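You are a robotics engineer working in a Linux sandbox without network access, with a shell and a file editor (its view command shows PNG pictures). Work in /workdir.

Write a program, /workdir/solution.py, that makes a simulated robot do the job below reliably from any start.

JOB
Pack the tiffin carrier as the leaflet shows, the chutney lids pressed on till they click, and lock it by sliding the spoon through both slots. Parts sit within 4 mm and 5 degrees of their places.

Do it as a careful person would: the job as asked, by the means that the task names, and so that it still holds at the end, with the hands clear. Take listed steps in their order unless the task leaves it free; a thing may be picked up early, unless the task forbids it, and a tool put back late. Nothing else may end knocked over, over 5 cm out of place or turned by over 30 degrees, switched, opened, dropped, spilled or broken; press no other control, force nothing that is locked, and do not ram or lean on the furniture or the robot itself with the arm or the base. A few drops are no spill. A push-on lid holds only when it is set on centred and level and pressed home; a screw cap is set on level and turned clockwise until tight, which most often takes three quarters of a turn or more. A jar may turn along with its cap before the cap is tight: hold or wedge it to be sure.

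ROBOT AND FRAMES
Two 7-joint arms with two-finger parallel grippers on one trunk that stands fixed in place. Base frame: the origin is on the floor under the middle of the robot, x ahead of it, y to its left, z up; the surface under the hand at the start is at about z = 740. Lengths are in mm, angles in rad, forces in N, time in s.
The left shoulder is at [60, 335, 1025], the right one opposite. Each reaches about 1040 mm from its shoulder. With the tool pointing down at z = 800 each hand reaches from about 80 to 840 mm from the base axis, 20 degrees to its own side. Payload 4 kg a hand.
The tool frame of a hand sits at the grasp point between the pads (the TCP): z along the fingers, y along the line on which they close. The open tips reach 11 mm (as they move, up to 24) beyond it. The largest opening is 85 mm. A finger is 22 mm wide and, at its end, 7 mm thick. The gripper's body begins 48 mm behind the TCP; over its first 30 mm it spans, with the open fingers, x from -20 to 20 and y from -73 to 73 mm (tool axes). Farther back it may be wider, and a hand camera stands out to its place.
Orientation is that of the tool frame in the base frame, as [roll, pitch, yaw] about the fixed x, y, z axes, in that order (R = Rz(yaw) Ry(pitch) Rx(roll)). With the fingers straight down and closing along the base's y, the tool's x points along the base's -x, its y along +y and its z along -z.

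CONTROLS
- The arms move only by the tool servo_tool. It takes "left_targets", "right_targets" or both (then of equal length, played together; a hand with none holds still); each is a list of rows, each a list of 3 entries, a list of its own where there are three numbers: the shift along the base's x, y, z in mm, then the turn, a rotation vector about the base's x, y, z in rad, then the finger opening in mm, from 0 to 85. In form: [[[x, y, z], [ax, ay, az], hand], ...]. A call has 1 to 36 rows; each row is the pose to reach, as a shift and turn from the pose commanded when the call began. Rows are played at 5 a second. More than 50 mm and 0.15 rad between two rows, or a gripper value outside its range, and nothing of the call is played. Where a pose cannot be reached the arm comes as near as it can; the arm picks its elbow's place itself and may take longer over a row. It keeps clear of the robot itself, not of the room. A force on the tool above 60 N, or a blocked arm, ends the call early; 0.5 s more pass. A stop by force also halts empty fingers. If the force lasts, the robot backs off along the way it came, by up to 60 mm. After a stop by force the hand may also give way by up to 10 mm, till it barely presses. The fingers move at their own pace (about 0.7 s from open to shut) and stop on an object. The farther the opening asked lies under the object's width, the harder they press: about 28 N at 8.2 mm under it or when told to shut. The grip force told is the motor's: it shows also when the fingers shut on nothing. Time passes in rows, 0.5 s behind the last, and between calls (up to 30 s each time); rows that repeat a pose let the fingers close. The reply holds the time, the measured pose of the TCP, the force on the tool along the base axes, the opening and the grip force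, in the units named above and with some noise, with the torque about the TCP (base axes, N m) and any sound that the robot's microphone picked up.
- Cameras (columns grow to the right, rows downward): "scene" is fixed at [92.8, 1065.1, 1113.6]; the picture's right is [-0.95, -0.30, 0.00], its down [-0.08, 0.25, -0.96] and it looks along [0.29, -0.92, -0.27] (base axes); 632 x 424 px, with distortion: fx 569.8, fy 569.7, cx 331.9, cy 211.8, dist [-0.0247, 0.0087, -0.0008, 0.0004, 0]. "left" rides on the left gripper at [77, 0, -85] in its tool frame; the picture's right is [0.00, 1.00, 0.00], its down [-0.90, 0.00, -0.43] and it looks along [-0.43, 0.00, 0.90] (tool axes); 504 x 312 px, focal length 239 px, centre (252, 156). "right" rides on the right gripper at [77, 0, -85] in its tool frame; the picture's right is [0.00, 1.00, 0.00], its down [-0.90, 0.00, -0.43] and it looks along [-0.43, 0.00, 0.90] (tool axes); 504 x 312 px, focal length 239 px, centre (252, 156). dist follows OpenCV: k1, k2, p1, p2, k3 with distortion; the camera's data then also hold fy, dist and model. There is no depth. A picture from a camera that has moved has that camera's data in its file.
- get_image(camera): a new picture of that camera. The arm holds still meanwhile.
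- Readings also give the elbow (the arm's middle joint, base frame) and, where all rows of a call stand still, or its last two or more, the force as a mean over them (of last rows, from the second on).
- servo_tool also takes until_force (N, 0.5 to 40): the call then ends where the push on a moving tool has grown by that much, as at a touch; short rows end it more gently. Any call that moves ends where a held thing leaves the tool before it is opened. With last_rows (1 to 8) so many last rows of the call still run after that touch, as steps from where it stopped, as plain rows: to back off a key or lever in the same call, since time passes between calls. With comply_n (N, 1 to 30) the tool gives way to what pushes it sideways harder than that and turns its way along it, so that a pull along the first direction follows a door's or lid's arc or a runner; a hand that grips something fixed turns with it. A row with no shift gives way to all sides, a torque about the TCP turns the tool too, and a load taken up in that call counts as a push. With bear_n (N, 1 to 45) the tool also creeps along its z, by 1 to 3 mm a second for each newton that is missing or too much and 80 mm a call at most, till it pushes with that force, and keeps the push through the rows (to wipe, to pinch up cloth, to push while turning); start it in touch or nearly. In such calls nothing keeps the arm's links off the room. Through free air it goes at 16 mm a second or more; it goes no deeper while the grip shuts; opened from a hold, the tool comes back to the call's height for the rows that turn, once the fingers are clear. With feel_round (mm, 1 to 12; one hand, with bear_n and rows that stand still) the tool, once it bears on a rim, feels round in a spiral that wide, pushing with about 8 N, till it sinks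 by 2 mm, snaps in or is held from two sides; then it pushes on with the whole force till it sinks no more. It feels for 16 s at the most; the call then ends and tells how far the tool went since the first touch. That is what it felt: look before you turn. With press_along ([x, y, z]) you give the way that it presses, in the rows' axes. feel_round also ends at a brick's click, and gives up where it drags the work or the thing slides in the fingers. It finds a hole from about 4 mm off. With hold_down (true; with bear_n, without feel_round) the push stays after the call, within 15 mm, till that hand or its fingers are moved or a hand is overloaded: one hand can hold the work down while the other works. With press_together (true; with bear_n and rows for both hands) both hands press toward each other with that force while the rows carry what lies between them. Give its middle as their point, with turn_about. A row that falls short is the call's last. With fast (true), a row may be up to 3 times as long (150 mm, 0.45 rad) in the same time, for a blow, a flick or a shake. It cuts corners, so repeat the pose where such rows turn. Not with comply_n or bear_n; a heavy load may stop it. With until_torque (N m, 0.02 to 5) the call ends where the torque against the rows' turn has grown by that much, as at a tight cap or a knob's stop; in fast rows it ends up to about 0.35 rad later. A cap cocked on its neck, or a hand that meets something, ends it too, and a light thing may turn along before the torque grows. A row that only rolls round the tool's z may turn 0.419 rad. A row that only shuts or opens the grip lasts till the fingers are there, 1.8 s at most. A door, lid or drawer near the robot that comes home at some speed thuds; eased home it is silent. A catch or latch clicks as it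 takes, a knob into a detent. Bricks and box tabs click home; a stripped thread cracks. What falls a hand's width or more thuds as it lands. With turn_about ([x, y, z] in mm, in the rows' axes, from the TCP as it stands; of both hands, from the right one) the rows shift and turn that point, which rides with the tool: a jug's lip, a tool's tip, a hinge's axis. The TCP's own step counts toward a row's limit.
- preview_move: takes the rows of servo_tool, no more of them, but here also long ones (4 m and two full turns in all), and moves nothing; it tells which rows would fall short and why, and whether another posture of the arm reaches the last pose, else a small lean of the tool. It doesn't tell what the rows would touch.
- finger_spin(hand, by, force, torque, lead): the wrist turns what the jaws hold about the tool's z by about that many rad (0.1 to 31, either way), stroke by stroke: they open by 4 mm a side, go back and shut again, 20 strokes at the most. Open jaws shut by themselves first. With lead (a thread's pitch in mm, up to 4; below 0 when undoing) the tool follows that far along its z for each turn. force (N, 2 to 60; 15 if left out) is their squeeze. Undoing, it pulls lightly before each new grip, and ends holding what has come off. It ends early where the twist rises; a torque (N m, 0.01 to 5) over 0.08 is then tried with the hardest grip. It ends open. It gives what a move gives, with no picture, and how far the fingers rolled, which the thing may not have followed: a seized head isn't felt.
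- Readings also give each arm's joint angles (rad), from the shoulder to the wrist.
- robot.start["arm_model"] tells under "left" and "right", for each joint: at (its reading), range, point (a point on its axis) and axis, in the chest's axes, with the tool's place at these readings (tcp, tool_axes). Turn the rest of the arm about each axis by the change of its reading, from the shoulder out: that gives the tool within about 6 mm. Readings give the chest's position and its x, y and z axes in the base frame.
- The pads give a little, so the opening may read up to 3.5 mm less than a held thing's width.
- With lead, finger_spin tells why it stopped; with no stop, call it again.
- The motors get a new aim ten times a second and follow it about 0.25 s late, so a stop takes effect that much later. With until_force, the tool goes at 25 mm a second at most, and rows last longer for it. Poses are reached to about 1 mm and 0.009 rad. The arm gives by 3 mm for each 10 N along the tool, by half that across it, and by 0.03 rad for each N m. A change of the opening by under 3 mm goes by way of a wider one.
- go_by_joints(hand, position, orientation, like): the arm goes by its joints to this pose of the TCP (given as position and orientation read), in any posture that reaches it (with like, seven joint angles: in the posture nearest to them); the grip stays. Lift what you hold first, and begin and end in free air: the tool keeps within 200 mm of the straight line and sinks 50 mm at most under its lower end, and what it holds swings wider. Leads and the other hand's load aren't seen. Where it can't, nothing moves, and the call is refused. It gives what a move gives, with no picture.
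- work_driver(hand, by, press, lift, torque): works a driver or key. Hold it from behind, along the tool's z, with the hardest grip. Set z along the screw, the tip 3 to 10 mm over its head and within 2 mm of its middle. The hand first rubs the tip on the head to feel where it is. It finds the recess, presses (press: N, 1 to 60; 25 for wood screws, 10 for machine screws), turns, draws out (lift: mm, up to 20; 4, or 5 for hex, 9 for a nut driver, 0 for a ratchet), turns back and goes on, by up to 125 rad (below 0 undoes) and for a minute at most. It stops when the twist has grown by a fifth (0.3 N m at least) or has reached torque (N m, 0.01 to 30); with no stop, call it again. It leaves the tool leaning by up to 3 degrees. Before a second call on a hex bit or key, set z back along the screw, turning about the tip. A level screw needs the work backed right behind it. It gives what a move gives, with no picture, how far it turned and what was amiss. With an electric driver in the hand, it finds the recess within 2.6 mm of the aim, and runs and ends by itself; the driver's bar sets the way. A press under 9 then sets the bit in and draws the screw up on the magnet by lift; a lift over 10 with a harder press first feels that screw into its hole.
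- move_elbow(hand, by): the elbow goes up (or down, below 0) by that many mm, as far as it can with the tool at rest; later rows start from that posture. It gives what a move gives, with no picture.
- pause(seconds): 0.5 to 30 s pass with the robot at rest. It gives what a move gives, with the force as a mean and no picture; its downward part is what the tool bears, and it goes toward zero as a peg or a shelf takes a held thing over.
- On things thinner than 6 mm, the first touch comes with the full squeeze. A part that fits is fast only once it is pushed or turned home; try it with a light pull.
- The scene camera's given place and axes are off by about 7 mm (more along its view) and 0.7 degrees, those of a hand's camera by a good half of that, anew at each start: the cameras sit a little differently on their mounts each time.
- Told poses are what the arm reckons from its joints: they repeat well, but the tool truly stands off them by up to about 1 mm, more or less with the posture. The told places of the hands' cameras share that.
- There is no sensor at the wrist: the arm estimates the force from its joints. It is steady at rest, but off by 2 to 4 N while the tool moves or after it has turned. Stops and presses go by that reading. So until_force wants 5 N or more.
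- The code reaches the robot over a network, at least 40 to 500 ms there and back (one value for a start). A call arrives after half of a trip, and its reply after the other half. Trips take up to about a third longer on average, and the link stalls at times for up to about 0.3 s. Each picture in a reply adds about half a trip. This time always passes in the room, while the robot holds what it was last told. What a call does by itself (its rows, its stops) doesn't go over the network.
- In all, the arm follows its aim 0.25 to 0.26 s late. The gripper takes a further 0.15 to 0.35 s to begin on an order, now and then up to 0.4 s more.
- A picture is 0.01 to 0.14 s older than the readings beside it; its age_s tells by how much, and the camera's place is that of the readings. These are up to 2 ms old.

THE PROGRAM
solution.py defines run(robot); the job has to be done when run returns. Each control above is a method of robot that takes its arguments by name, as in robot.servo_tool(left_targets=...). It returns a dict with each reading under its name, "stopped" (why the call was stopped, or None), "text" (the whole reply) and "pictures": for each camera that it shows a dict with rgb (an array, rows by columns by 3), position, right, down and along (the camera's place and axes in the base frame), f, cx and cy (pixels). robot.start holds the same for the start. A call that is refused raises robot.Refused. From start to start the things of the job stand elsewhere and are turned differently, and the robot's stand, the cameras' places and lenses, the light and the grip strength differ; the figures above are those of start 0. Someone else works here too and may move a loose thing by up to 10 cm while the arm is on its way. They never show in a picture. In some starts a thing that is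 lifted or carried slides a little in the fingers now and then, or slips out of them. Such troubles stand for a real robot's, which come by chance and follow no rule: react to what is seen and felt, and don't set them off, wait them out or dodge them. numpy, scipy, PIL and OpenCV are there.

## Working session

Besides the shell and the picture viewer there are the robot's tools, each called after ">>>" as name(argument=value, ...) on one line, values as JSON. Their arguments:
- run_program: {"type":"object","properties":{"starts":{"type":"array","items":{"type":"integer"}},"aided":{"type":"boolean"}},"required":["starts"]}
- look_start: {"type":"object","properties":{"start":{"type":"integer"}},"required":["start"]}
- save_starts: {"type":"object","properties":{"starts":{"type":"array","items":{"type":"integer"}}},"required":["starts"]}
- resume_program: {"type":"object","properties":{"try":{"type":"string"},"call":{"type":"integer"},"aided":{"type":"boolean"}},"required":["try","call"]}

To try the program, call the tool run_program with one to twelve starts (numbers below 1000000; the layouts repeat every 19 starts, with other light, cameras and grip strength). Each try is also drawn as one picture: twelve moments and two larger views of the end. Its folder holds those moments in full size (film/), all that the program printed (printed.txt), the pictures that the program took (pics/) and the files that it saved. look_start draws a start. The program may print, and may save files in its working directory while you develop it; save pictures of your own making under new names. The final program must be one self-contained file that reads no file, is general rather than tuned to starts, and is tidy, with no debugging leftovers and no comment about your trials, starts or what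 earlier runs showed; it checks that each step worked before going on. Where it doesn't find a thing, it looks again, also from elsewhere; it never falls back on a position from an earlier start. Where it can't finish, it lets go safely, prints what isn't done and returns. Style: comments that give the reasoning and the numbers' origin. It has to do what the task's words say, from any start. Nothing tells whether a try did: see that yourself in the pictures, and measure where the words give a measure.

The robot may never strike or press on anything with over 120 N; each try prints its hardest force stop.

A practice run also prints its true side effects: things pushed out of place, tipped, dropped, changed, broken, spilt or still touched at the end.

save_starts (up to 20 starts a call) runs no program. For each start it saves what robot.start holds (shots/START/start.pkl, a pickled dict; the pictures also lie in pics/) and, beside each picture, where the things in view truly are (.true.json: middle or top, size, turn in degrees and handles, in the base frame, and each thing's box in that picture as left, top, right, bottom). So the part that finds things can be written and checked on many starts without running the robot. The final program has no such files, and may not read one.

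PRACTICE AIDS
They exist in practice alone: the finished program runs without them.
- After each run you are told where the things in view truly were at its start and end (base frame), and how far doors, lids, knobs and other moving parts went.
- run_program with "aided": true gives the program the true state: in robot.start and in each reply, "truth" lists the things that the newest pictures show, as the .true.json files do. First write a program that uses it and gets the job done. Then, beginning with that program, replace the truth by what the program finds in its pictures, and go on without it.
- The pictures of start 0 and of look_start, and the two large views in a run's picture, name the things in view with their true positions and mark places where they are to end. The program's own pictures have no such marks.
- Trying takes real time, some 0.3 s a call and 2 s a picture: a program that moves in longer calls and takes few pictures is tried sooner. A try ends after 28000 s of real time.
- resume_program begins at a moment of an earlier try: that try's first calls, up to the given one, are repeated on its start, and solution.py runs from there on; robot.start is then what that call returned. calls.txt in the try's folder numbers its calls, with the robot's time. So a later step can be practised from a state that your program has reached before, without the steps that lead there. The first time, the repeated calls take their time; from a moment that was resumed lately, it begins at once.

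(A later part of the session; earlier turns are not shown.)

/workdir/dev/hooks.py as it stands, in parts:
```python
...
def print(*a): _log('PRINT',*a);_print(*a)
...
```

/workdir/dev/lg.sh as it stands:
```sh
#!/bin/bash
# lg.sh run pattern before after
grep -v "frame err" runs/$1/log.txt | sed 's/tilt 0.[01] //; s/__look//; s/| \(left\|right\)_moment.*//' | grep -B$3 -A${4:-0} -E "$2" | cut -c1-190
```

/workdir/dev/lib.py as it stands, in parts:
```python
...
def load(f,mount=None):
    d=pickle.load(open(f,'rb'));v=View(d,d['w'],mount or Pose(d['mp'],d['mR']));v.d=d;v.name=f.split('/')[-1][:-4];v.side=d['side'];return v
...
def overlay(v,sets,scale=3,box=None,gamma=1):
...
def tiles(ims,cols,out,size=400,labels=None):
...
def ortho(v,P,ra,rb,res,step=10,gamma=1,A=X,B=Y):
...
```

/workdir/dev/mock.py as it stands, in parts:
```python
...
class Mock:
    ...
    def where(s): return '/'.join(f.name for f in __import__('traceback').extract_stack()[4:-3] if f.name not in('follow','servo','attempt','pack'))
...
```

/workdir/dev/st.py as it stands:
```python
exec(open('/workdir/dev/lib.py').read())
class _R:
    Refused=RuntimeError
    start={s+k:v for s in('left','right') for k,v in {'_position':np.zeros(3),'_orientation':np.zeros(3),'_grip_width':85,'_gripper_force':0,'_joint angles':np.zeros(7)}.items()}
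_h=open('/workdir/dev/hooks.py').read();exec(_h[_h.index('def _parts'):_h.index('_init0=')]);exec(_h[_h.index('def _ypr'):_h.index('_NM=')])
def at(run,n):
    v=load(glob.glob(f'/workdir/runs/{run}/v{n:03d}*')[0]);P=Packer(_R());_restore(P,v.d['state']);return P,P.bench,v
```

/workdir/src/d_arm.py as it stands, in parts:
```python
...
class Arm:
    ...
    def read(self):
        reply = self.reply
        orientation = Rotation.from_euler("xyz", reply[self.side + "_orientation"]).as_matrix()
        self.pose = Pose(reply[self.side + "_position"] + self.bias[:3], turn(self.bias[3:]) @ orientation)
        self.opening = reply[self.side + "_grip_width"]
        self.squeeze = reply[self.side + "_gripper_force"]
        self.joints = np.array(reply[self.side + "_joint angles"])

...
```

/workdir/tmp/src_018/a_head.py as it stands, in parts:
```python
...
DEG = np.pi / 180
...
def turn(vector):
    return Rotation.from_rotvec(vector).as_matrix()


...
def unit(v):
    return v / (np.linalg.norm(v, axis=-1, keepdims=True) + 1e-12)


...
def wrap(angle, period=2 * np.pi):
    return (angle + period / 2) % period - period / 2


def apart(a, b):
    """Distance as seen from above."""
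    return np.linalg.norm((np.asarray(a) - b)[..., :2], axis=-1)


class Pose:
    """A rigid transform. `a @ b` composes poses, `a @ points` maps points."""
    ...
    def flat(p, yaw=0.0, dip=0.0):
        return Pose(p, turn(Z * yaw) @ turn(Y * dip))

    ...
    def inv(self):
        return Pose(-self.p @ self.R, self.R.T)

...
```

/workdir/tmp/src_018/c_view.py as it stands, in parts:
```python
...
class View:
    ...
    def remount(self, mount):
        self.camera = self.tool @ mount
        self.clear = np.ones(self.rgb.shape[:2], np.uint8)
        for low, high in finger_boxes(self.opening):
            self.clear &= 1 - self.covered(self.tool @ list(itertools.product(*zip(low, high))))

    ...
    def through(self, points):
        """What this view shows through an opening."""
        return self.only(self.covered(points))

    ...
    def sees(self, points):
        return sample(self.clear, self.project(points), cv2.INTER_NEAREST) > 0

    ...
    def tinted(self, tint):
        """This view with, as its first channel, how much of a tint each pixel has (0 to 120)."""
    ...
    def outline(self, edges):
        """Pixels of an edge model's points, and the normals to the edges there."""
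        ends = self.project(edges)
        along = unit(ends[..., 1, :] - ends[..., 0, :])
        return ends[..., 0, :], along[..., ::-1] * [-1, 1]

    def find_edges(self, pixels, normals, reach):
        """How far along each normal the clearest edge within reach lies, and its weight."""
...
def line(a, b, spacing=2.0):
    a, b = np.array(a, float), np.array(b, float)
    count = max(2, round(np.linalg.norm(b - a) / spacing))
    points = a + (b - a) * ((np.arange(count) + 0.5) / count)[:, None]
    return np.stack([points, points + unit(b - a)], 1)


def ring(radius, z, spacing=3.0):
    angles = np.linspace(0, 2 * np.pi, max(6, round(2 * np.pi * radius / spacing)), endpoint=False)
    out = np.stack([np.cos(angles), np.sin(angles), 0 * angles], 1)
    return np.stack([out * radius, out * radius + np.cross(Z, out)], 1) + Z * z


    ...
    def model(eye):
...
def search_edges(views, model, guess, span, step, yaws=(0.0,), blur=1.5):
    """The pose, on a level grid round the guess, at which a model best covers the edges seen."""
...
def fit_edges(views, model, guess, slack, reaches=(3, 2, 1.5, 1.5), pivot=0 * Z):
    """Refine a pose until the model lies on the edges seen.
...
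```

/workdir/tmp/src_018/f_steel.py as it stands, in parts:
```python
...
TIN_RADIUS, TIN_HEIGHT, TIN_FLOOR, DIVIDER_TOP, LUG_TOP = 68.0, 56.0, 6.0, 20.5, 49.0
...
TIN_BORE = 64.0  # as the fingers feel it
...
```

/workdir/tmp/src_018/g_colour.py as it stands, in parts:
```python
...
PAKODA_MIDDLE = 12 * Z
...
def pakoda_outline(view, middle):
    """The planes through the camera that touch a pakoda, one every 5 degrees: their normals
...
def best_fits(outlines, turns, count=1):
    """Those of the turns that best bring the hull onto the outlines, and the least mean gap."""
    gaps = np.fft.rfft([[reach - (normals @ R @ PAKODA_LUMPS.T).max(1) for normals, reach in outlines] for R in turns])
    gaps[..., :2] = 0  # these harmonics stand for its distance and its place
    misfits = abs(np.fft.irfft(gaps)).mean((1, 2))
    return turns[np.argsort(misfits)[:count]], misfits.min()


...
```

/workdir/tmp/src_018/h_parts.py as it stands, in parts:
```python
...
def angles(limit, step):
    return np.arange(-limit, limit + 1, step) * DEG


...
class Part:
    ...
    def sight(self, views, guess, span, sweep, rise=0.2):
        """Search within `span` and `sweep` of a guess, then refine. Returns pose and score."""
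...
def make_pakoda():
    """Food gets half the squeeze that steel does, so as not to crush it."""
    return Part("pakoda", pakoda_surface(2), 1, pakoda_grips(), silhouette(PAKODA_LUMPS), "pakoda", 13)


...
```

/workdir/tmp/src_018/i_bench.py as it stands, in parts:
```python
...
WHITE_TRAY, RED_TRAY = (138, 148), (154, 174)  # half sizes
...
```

View /workdir/tmp/a.png

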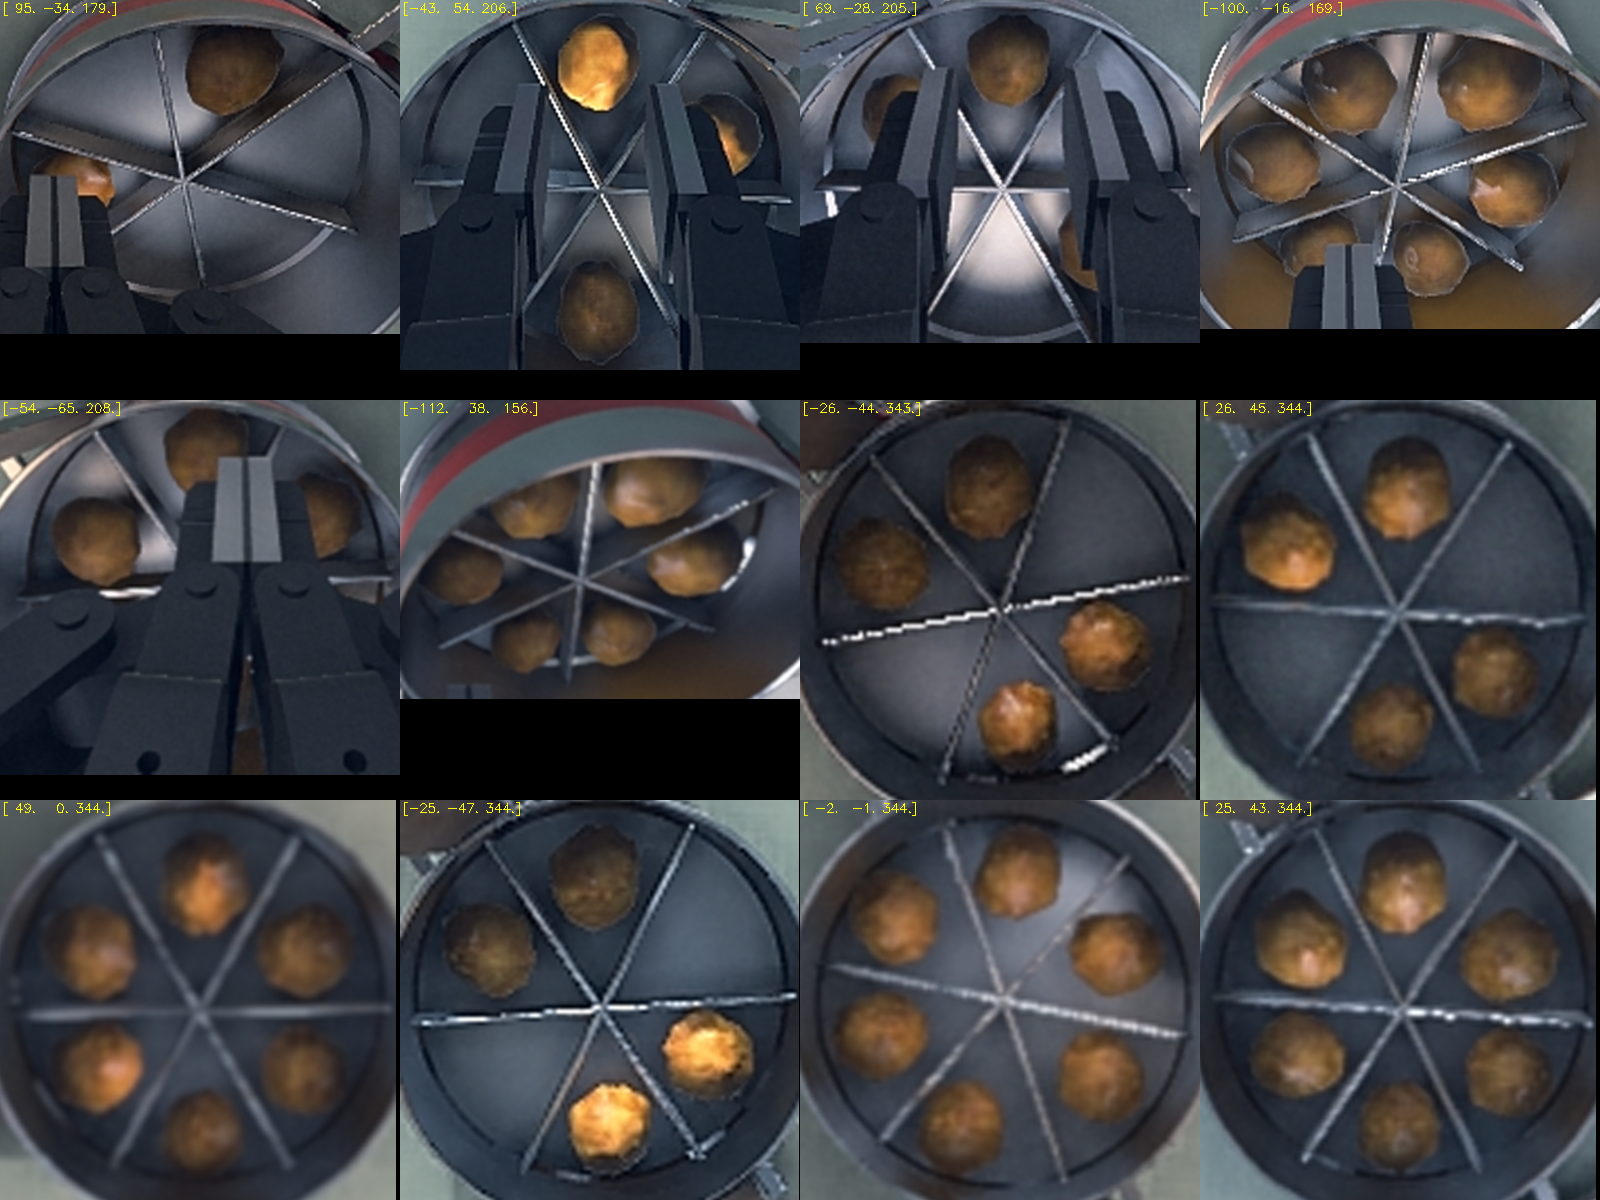

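```bash
cd /workdir && cat > dev/t64.py <<'E'
exec(open('dev/st.py').read())
D=pickle.load(open('tmp/intin.pkl','rb'));pak=make_pakoda();rng=np.random.default_rng(0)
def cases(kind,step=1):
    for f,T,p in [o for o in D if kind in o[0]][::step]:
        v=load(f);tin=Pose(*v.d['state']['poses'][1]);v=v.through(tin@ring(TIN_BORE,TIN_HEIGHT)[:,0])
        for t in T:
            g=Pose.flat([*t['centre'][:2],752.5],t['yaw']*DEG);e=g@pak.model(g.inv@v.camera.p)[:,0]
            if v.sees(e).mean()>.97: yield f,v,g
def stats(n,e):
    e=np.array(e);print(f'{n:14s} n {len(e)} mean {np.median(e):.1f} mad-sd {1.48*np.median(abs(e-np.median(e))):.1f} p90 {np.percentile(abs(e),90):.1f} p98 {np.percentile(abs(e),98):.1f}')
if __name__=='__main__':
  for kind,step in(('hover',1),('look_at',6)):
    R={}
    for f,v,g in cases(kind,step):
        guess=Pose.flat(g.p,g.yaw+rng.normal(0,4)*DEG);add=lambda n,y:R.setdefault(n,[]).append(wrap(y-g.yaw)/DEG)
        p,s=pak.sight([v],guess,4,.3);add('sight',p.yaw)
        q=fit_edges([v],pak.model,p,[2,2,.2,.001,.001,.05],(1.5,1.5));add('plain',q.yaw)
        q2=fit_edges([v],pak.model,p,[2,2,3,.001,.001,.3],(1.5,1.5,1,1));add('plain2',q2.yaw)
        o=[pakoda_outline(v,q@PAKODA_MIDDLE)];add('outline',Pose(R=best_fits(o,turn((guess.yaw+angles(20,1))[:,None]*Z))[0][0]).yaw)
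    print(kind);[stats(n,e) for n,e in R.items()]
E
timeout 550 python dev/t64.py
```

```text
hover
sight          n 521 mean -0.3 mad-sd 6.1 p90 18.9 p98 25.0
plain          n 521 mean -0.2 mad-sd 5.3 p90 18.2 p98 25.2
plain2         n 521 mean 0.1 mad-sd 4.0 p90 15.3 p98 25.6
outline        n 521 mean -3.7 mad-sd 18.1 p90 22.6 p98 25.6
look_at
sight          n 251 mean -0.0 mad-sd 3.8 p90 9.7 p98 16.5
plain          n 251 mean -0.1 mad-sd 3.4 p90 8.9 p98 16.0
plain2         n 251 mean 0.7 mad-sd 2.9 p90 6.3 p98 16.2
outline        n 251 mean -0.7 mad-sd 7.6 p90 19.9 p98 23.3
```

```bash
cd /workdir && cat > dev/t65.py <<'E'
__name__='x';exec(open('dev/t64.py').read())
ims=[];lab=[]
for f,v,g in cases('hover',9):
    p,s=pak.sight([v],g,4,.3);q=fit_edges([v],pak.model,p,[2,2,3,.001,.001,.3],(1.5,1.5,1,1));e=wrap(q.yaw-g.yaw)/DEG
    t=fit_edges([v],pak.model,Pose(q.p,g.R),[2,2,3,.001,.001,.001],(1.5,1.5,1,1))
    if abs(e)>5 and len(ims)<20:
        ims.append(overlay(v,[x@pak.model(x.inv@v.camera.p) for x in(t,)],8,'a',.6));lab.append(f'{f[5:16]} e{e:.0f} el {np.arcsin(unit(v.camera.p-g.p)[2])/DEG:.0f} dz {t.p[2]-g.p[2]:.0f}')
tiles(ims,5,'tmp/a.png',310,lab)
E
python dev/t65.py
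```

```text
(no output)
```

View /workdir/tmp/a.png

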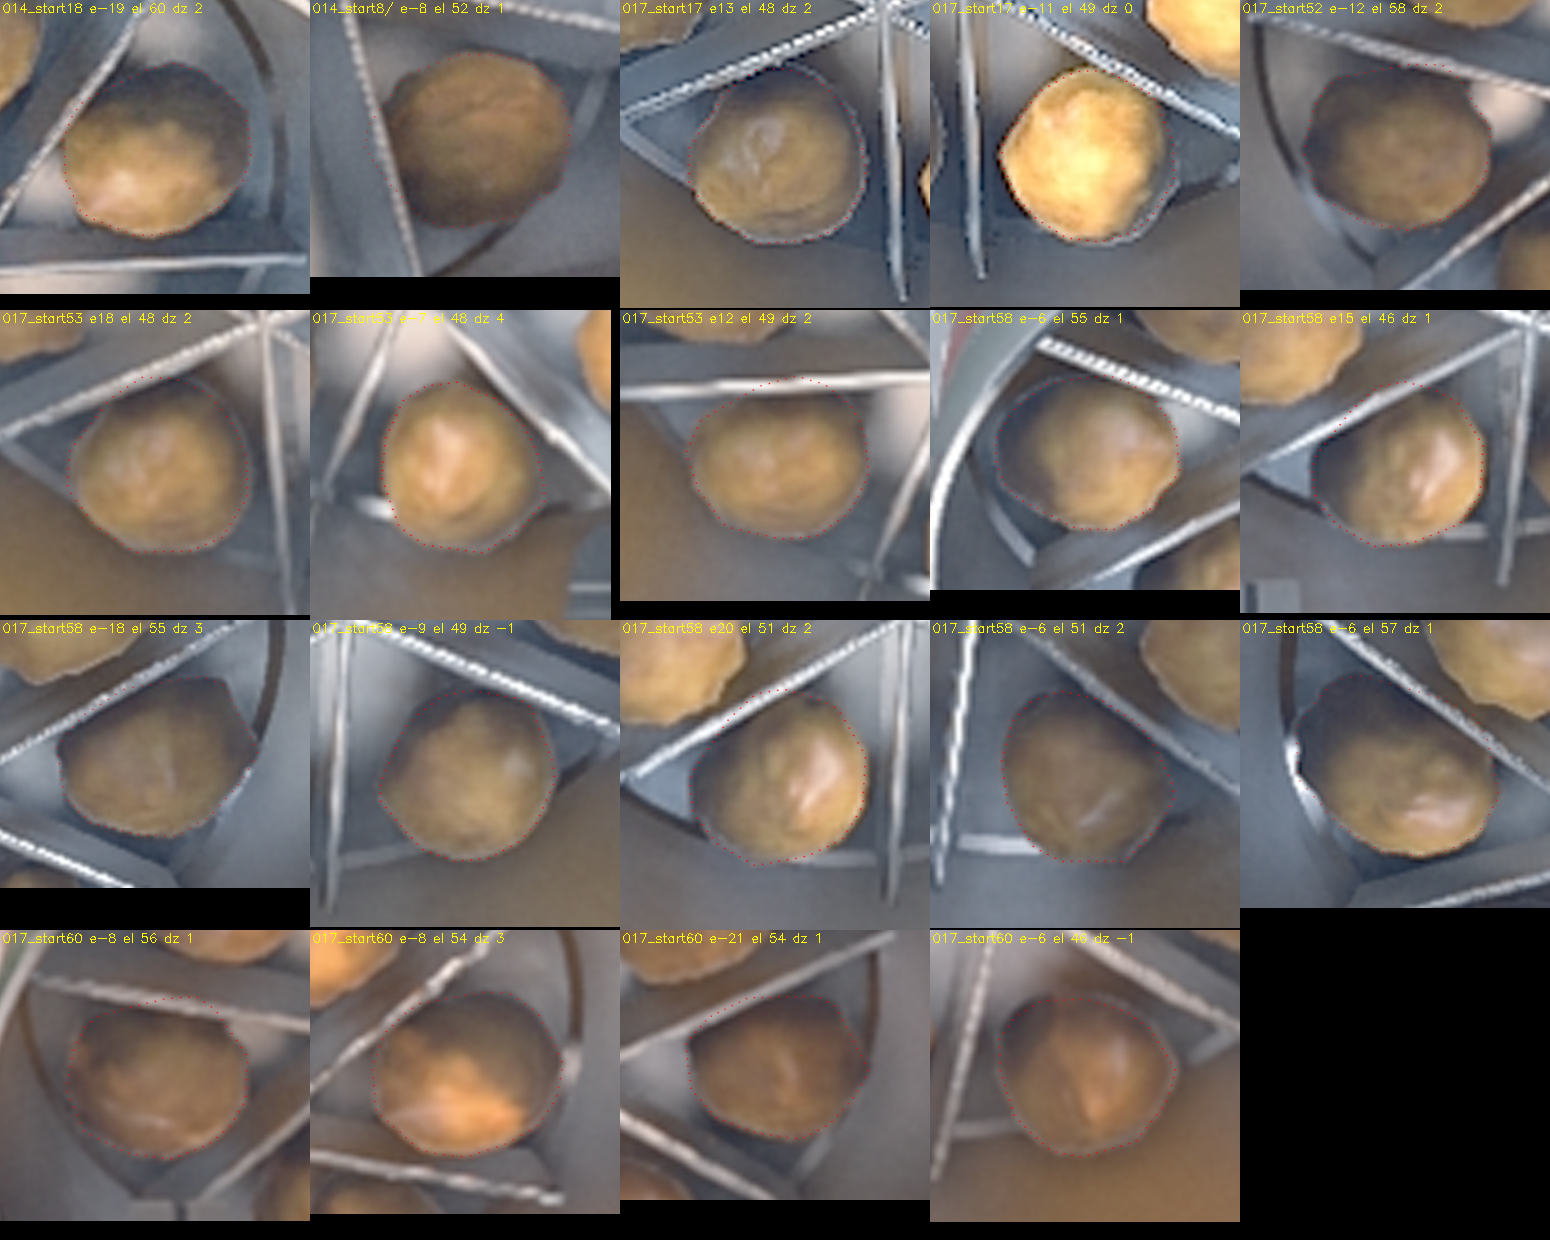

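```bash
cd /workdir && cat > dev/t66.py <<'E'
__name__='x';exec(open('dev/t64.py').read())
def scan(views,pose,span=20,blur=.6):
    out=[]
    for a in angles(span,4):
        q=fit_edges(views,pak.model,Pose.flat(pose.p,pose.yaw+a),[2,2,2,1e-4,1e-4,.1],(1.5,1))
        out.append((q,search_edges(views,pak.model,q,0,1,blur=blur)[1]))
    return max(out,key=score_of)[0]
def resid(views,q):
    s=0
    for v in views:
        gap,w=v.find_edges(*v.outline(q@pak.model(q.inv@v.camera.p)),1.5);s+=(np.sqrt(w)*np.exp(-(gap/.45)**2/2)).mean()
    return s
def scan2(views,pose,span=20):
    Q=[fit_edges(views,pak.model,Pose.flat(pose.p,pose.yaw+a),[2,2,2,1e-4,1e-4,.3],(1.5,1,1)) for a in angles(span,10)]
    return max(Q,key=lambda q:resid(views,q))
def bright(v):
    w=copy.copy(v);w.rgb=(120*np.log(v.rgb+12)).astype(np.float32);w.edge_maps={};return w
if len(sys.argv)>1:
    kind,step=sys.argv[1],int(sys.argv[2]);R={}
    for f,v,g in cases(kind,step):
        el=np.arcsin(unit(v.camera.p-g.p)[2])/DEG
        if el<69: continue
        guess=Pose.flat(g.p,g.yaw+rng.normal(0,4)*DEG);add=lambda n,y:R.setdefault(n,[]).append(wrap(y-g.yaw)/DEG)
        p,s=pak.sight([v],guess,4,0);add('sight',p.yaw);p=Pose(p.p,guess.R);b=bright(v)
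        for n,V in(('rgb',[v]),('log',[b]),('log+t',[b,v.tinted(pak.tint)])):
            add('plain '+n,fit_edges(V,pak.model,p,[2,2,3,.001,.001,.3],(1.5,1.5,1,1)).yaw)
            add('scan '+n,scan(V,p).yaw);add('scan2 '+n,scan2(V,p).yaw)
    print(kind);[stats(n,e) for n,e in R.items()]
E
(timeout 550 python dev/t66.py hover 1 > tmp/a.txt 2>&1 & timeout 550 python dev/t66.py look_at 8 > tmp/b.txt 2>&1; wait); cat tmp/a.txt tmp/b.txt
```

```text
hover
sight          n 131 mean 0.4 mad-sd 3.0 p90 5.0 p98 7.3
plain rgb      n 131 mean 0.4 mad-sd 1.8 p90 3.0 p98 5.0
scan rgb       n 131 mean 0.2 mad-sd 2.1 p90 3.5 p98 5.6
scan2 rgb      n 131 mean 0.6 mad-sd 2.2 p90 3.9 p98 5.2
plain log      n 131 mean 0.6 mad-sd 1.9 p90 2.9 p98 4.8
scan log       n 131 mean -0.1 mad-sd 2.4 p90 3.5 p98 6.1
scan2 log      n 131 mean 0.6 mad-sd 2.4 p90 4.3 p98 8.2
plain log+t    n 131 mean 0.8 mad-sd 1.9 p90 3.5 p98 5.5
scan log+t     n 131 mean 0.2 mad-sd 2.1 p90 3.5 p98 5.6
scan2 log+t    n 131 mean 0.4 mad-sd 2.5 p90 4.4 p98 12.9
look_at
sight          n 182 mean 0.2 mad-sd 3.4 p90 5.1 p98 7.7
plain rgb      n 182 mean 0.5 mad-sd 2.8 p90 5.1 p98 7.9
scan rgb       n 182 mean 1.3 mad-sd 2.5 p90 5.6 p98 8.1
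scan2 rgb      n 182 mean 1.0 mad-sd 3.4 p90 7.6 p98 14.2
plain log      n 182 mean 1.0 mad-sd 2.9 p90 5.4 p98 8.3
scan log       n 182 mean 1.0 mad-sd 3.1 p90 5.3 p98 6.5
scan2 log      n 182 mean 1.0 mad-sd 4.0 p90 8.8 p98 18.6
plain log+t    n 182 mean 1.5 mad-sd 2.9 p90 5.7 p98 7.4
scan log+t     n 182 mean 1.2 mad-sd 3.0 p90 4.3 p98 6.8
scan2 log+t    n 182 mean 1.8 mad-sd 2.9 p90 7.3 p98 16.6
```

```bash
cd /workdir && python - <<'E'
exec(open('dev/st.py').read())
ims=[]
for r in('018_start71','018_start76','018_start75','018_start78'):
    P,B,v=at(r,16);V=[load(f) for f in sorted(glob.glob(f'runs/{r}/v*overview*'))[:6]];T=B.trays[WHITE_TRAY]
    for w in V: w.remount(P.hands.arms[w.side=='right'].mount)
    I=[ortho(w,T,(-600,850),(-260,400),2,0,1,Y,X) for w in (V[0],V[1],V[3],V[4])];im=I[0]
    for i in I[1:]: im=np.where(im.sum(2,keepdims=True)>0,im,i)
    im=im.copy()
    for x in(-200,-180): cv2.line(im,(280,(x+260)//2),(320,(x+260)//2),(0,0,255),1)
    ims.append(im);print(T.p,T.yaw/DEG,min((T.inv@p.pose.p)[0] for p in B.loose))
tiles(ims,2,'tmp/a.png',(726,331))
E
cat dev/x7.py; dev/lg.sh 018_start68 "NUDGED (red|green) pot" 9 0 | grep -E "NUDGED|grip|feel|STOP" | cut -c1-150
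```

```text
[441.3  -43.84 740.28] -0.10154950830939041 -169.28299075695577
[ 391.61 -143.17  739.94] 0.15964259582147775 -173.75963184561576
[ 488.83 -194.11  740.13] 0.1614940731016257 -175.681577346759
[440.01   7.16 740.18] 0.3905400825816452 -187.79107112517394
def _tr(name,p):
    t=min([t for t in _S['truth'] if _NM[name] in t['name']],key=lambda t:apart(p,t['centre']));return np.array([*t['centre'],t['yaw'],t['tilt']])
_X=dict(force=4,rng=np.random.default_rng(0))
def _touch(self,force,way):
    F=[];z=[]
    for k in range(14):
        self.servo([self.pose+-(.7 if k else .3)*Z]*5);F.append(self.reply[self.side+'_mean force'][2]);z.append(self.pose.p[2])
        if F[-1]>F[0]+_X['force']: break
    _log('TOUCH',_X['force'],np.array(F),np.array(z)-z[0]);return k<13
Arm.touch_down=_touch
def _topple(P):
    H,B=P.hands,P.bench;rng=_X['rng']=np.random.default_rng(int(B.frame.pose.p[0]*1000)%9973)
    if _X.get('done'): return
    _X['done']=1
    for cap in B.caps.values():
        H.inspect(cap);a=cap.pose.p.copy();H.drag_clear(cap);g=cap.pose.p.copy();H.inspect(cap);_log('CAPDRAG',g-a,cap.pose.p-a);break
    for part in sorted(B.pakodas,key=lambda p:-apart(B.obstacles(p),p.pose.p).min())[:1]:
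      for rep in range(rng.integers(1,3)):
        H.inspect(part);O=B.obstacles(part);best=[];swing=rng.uniform(70,88)*DEG
        for az,spot in itertools.product([heading(-part.pose.R[:,2])] if is_toppled(part.pose) else rng.uniform(0,7,2),free_spots(B,part,2)):
            ax=Pose.flat(part.pose@PAKODA_MIDDLE,az);lump=make_toppled(part,ax,swing);pl=[Pose.flat(spot+17*Z,y,-swing) for y in angles(180,30)[1:]]
            best.append((best_transfer(lump,ax,{a:ways_to_put(a,lump,easy_grips(a,lump,O),pl,O,TRAY+2) for a in H.arms},O),lump))
        plan,lump=min(best,key=lambda b:b[0].cost)
        if plan.cost<np.inf: part.pose=None;H.take(lump,plan);H.set_down(plan.goal);part.pose=B.resting(part,lump.pose);_log('TOPPLED')
def _trials(P,berths):
    H,B,rng=P.hands,P.bench,_X['rng'];skin=pakoda_surface(8);crown=FINGER_FLOOR-TIN_FLOOR
    G=sorted([lump_pinch(skin,crown+corner_drop(p,a),s+k,p,0,a,(k/.3)**2) for s in(0,np.pi) for k in angles(20,10) for p in angles(22.5,7.5) for a in [np.clip(22*p,-8,8)]],key=lambda g:g.cost)
    P.take_stock(berths)
    while _S['t']<2000:
        b=berths[rng.integers(6)];part=b.part;place=min((B.top.pose@q for q in b.places),key=lambda q:abs(wrap(q.yaw-part.pose.yaw)))
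        goal=place+2.5*level(rng.uniform(0,7));sh=(goal.p-part.pose.p)*[1,1,0];kind=rng.choice(['A2','A4','A7'])
        if apart(sh,0)<2: continue
        t0=_tr('pakoda',part.pose.p);e0=B.top.pose.inv@part.pose;Q=B.top.pose.inv@place
        if kind=='B':
            part.squeeze=6;plan=best_transfer(part,part.pose,P.ways_in(part,G,[B.top.pose.inv@goal]),B.obstacles(part))
        else: _X['force']=int(kind[1]);plan=plan_drag_toward(H.arms,part,goal,B.obstacles(part));sh=plan.goal and plan.goal.p-part.pose.p
        if plan.cost==np.inf: _log('NOPLAN',kind,berths.index(b));continue
        dy=wrap(plan.goal.yaw-part.pose.yaw)/DEG;H.nudge(part,plan);P.take_stock(berths);t1=_tr('pakoda',part.pose.p);e1=B.top.pose.inv@part.pose
        _log('TRIAL',kind,berths.index(b),_ypr(plan.take),round(plan.cost),'e' if apart(plan.take@(24*Z),0)>6 else 'c','want',(sh@place.R)[:2],round(dy),'true',((t1-t0)[:3]@place.R)[:2],round(wrap(t1[3]-t0[3],360)),t1[4],'seen',((e1.p-e0.p)@Q.R)[:2])
_steps0=Packer.steps
def _steps(self):
    self.attempt(lambda:0);S=_steps0(self);return [S[0],('topple',_topple,self),S[1],('trials',_trials,self,S[1][2])]
Packer.steps=_steps
Packer.true_up=lambda s,b:False
_clear0=Hands.get_clear
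def _clear(self):
    if _S['t']>2400: raise RuntimeError('time')
    _clear0(self)
Hands.get_clear=_clear
1429s c720   grip 51.8 -> 52.0 0.1 F [0.4, -0.4, -2.0]
1435s c724   feel_to left 0.7 [ 0.4 -0.4  0.4] z 894.7 F [-0.5, 0.0, -0.5]
1437s c725   grip 37.7 -> 46.1 25.7 F [-0.4, -0.4, -0.6]
1438s c726   feel_to left 1.8 [ 0.4 -1.7  0.5] z 894.8 F [1.3, -5.7, -0.8]
1440s c727   grip 54.1 -> 54.0 0.0 F [0.2, -1.6, -0.9]
1442s c728 NUDGED green pot [ 0.8  3.6 -0.1] -0.3 [-75  -8   0] 3.1
1454s c736   grip 51.8 -> 52.0 0.0 F [1.4, -0.6, -1.7]
1460s c740   feel_to left 0.3 [ 0.1 -0.  -0.3] z 893.9 F [1.8, -0.4, -0.5]
1462s c741   grip 37.7 -> 46.1 25.6 F [-0.8, -1.7, -0.7]
1463s c742   feel_to left 0.9 [ 0.4 -0.7 -0.2] z 894.0 F [0.8, 1.0, -0.7]
1464s c743   grip 54.1 -> 54.0 0.1 F [0.2, 0.5, -0.6]
1467s c744 NUDGED green pot [-3.4 -0.3 -0. ] 0.0 [-75  -8   0] 5.0
1534s c784   grip 51.8 -> 52.0 0.1 F [1.1, 1.4, -0.4]
1540s c788   feel_to left 0.8 [-0.4  0.4  0.4] z 894.6 F [-0.5, -2.6, 2.3]
1542s c789   grip 37.7 -> 46.1 25.1 F [-0.5, -2.9, 2.1]
1544s c790   feel_to left 1.8 [ 0.5 -1.7  0.4] z 894.6 F [0.1, -2.7, 1.5]
1545s c791   grip 54.1 -> 54.0 0.0 F [-0.5, -0.3, -0.6]
1547s c792 NUDGED green pot [-0.8  4.2 -0. ] 0.1 [-75  -8   0] 3.3
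```

View /workdir/tmp/a.png

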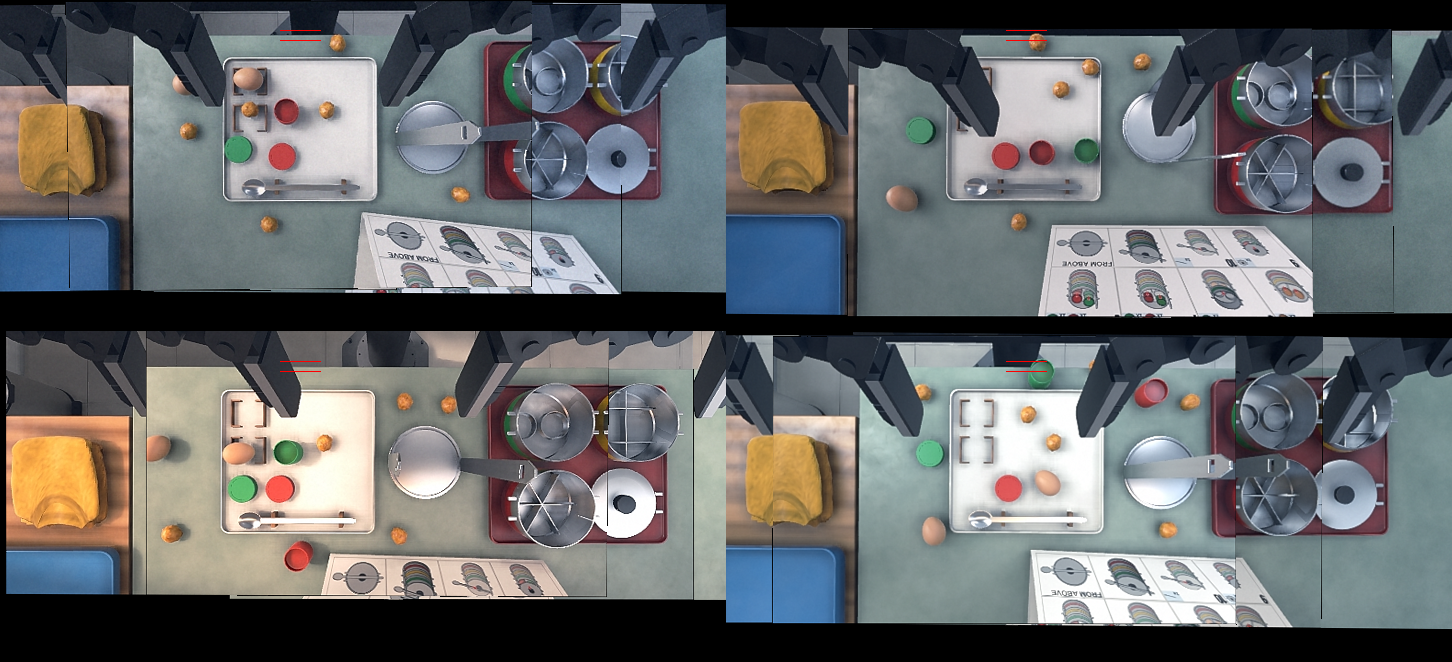

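```bash
cd /workdir && cat > dev/t67.py <<'E'
# last look into tin number argv[2] of each run
exec(open('dev/st.py').read())
ims=[];lab=[];k=int(sys.argv[2])
for run in sorted(glob.glob('runs/'+sys.argv[1])):
    for f in sorted(glob.glob(run+'/v*look_at*.pkl'))[::-1]:
        d=pickle.load(open(f,'rb'));st=d['state']
        if st['top']==k and apart(d['position'],st['poses'][k][0])<75:
            v=load(f);tin=Pose(*st['poses'][k]);ims.append(ortho(v,tin+[0,0,(0,18,26,38)[k]],(-70,70),(-70,70),.4,0,.7,X,-Y));lab.append(f[5:21]);break
tiles(ims,4,'tmp/a.png',340,lab)
E
python dev/t67.py '018*' 1; for s in 78 79; do grep -n -B1 -A1 -E "^ *(330|306)\b" runs/018_start$s/calls.txt | cut -c1-200; done; dev/lg.sh 018_start76 "tin has shifted|lid slipped" 7 1 | cut -c1-160
```

```text
305-305 596.0 s get_image
306:306 604.0 s servo_tool
307-307 605.5 s servo_tool
--
329-329 640.3 s servo_tool
330:330 643.3 s servo_tool
331-331 644.4 s pause
305-305 660.4 s servo_tool
306:306 664.1 s servo_tool
307-307 665.4 s pause
--
329-329 705.6 s get_image
330:330 708.5 s servo_tool
331-331 709.8 s pause
1347s c691   held yellow tin 0.19 moved [ -0.2   0.4 -20.2] 
1355s c696 look v091_l_check_load [ 397.1  196.9 1032.7] [12  0  0] w 4.1 q3 -0.3
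1355s c696   held yellow tin 0.13 moved [ 0.3  0.6 -1.3] 
1355s c696   sight red tin 0.45 [385.5 122.2 744.9] yaw -167.9 moved [ 1.2 -0.3 -1.1] [-0.  -0.   0.3] 
1355s c696   frame 
1358s c699 look v092_l_check_load [ 388.8   95.7 1055.3] [13  0 -1] w 4.1 q3 -0.4
1358s c699   held yellow tin 0.12 moved [-0.4  0.4  0.4] 
1358s c699 PRINT the yellow tin has shifted in the fingers
1368s c703   feel_to left 1.1 [ 1.1  0.1 -0.4] z 815.4 F [0.7, -0.7, -1.8]
--
2074s c1108 PLAN tiffin lid left direct 0.4 [-150    0    0] goal [384.9 121.3 902. ] [ 0.   0.  32.1] room 12.0 0.0s real 4410
2077s c1110   grip 52.0 -> 52.2 0.0 F [-1.4, 0.9, -3.1]
2079s c1113 look v159_l_hover [472.9 492.  821.9] [120   0   0] w 52.2 q3 -0.0
2079s c1113   sight tiffin lid 0.42 [472.2 491.2 740.5] yaw -89.8 moved [-0.8 -0.7  0.3] [-0.  -0.   0.2] 
2083s c1114   feel_to left 0.4 [ 0.3 -0.1 -0. ] z 772.6 F [1.1, 1.8, 1.8]
2084s c1115   grip 28.2 -> 35.1 43.9 F [0.1, -1.1, 7.4]
2087s c1116 STOP stopped in row 7 (left hand): the held thing left the tool; the commanded pose is now the measured one
2087s c1116 PRINT the tiffin lid slipped out of the fingers
2100s c1124 look v160_l_overview [ 467.7  155.4 1070.6] [-180  -25    0] w 85.1 q3 -0.1
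```

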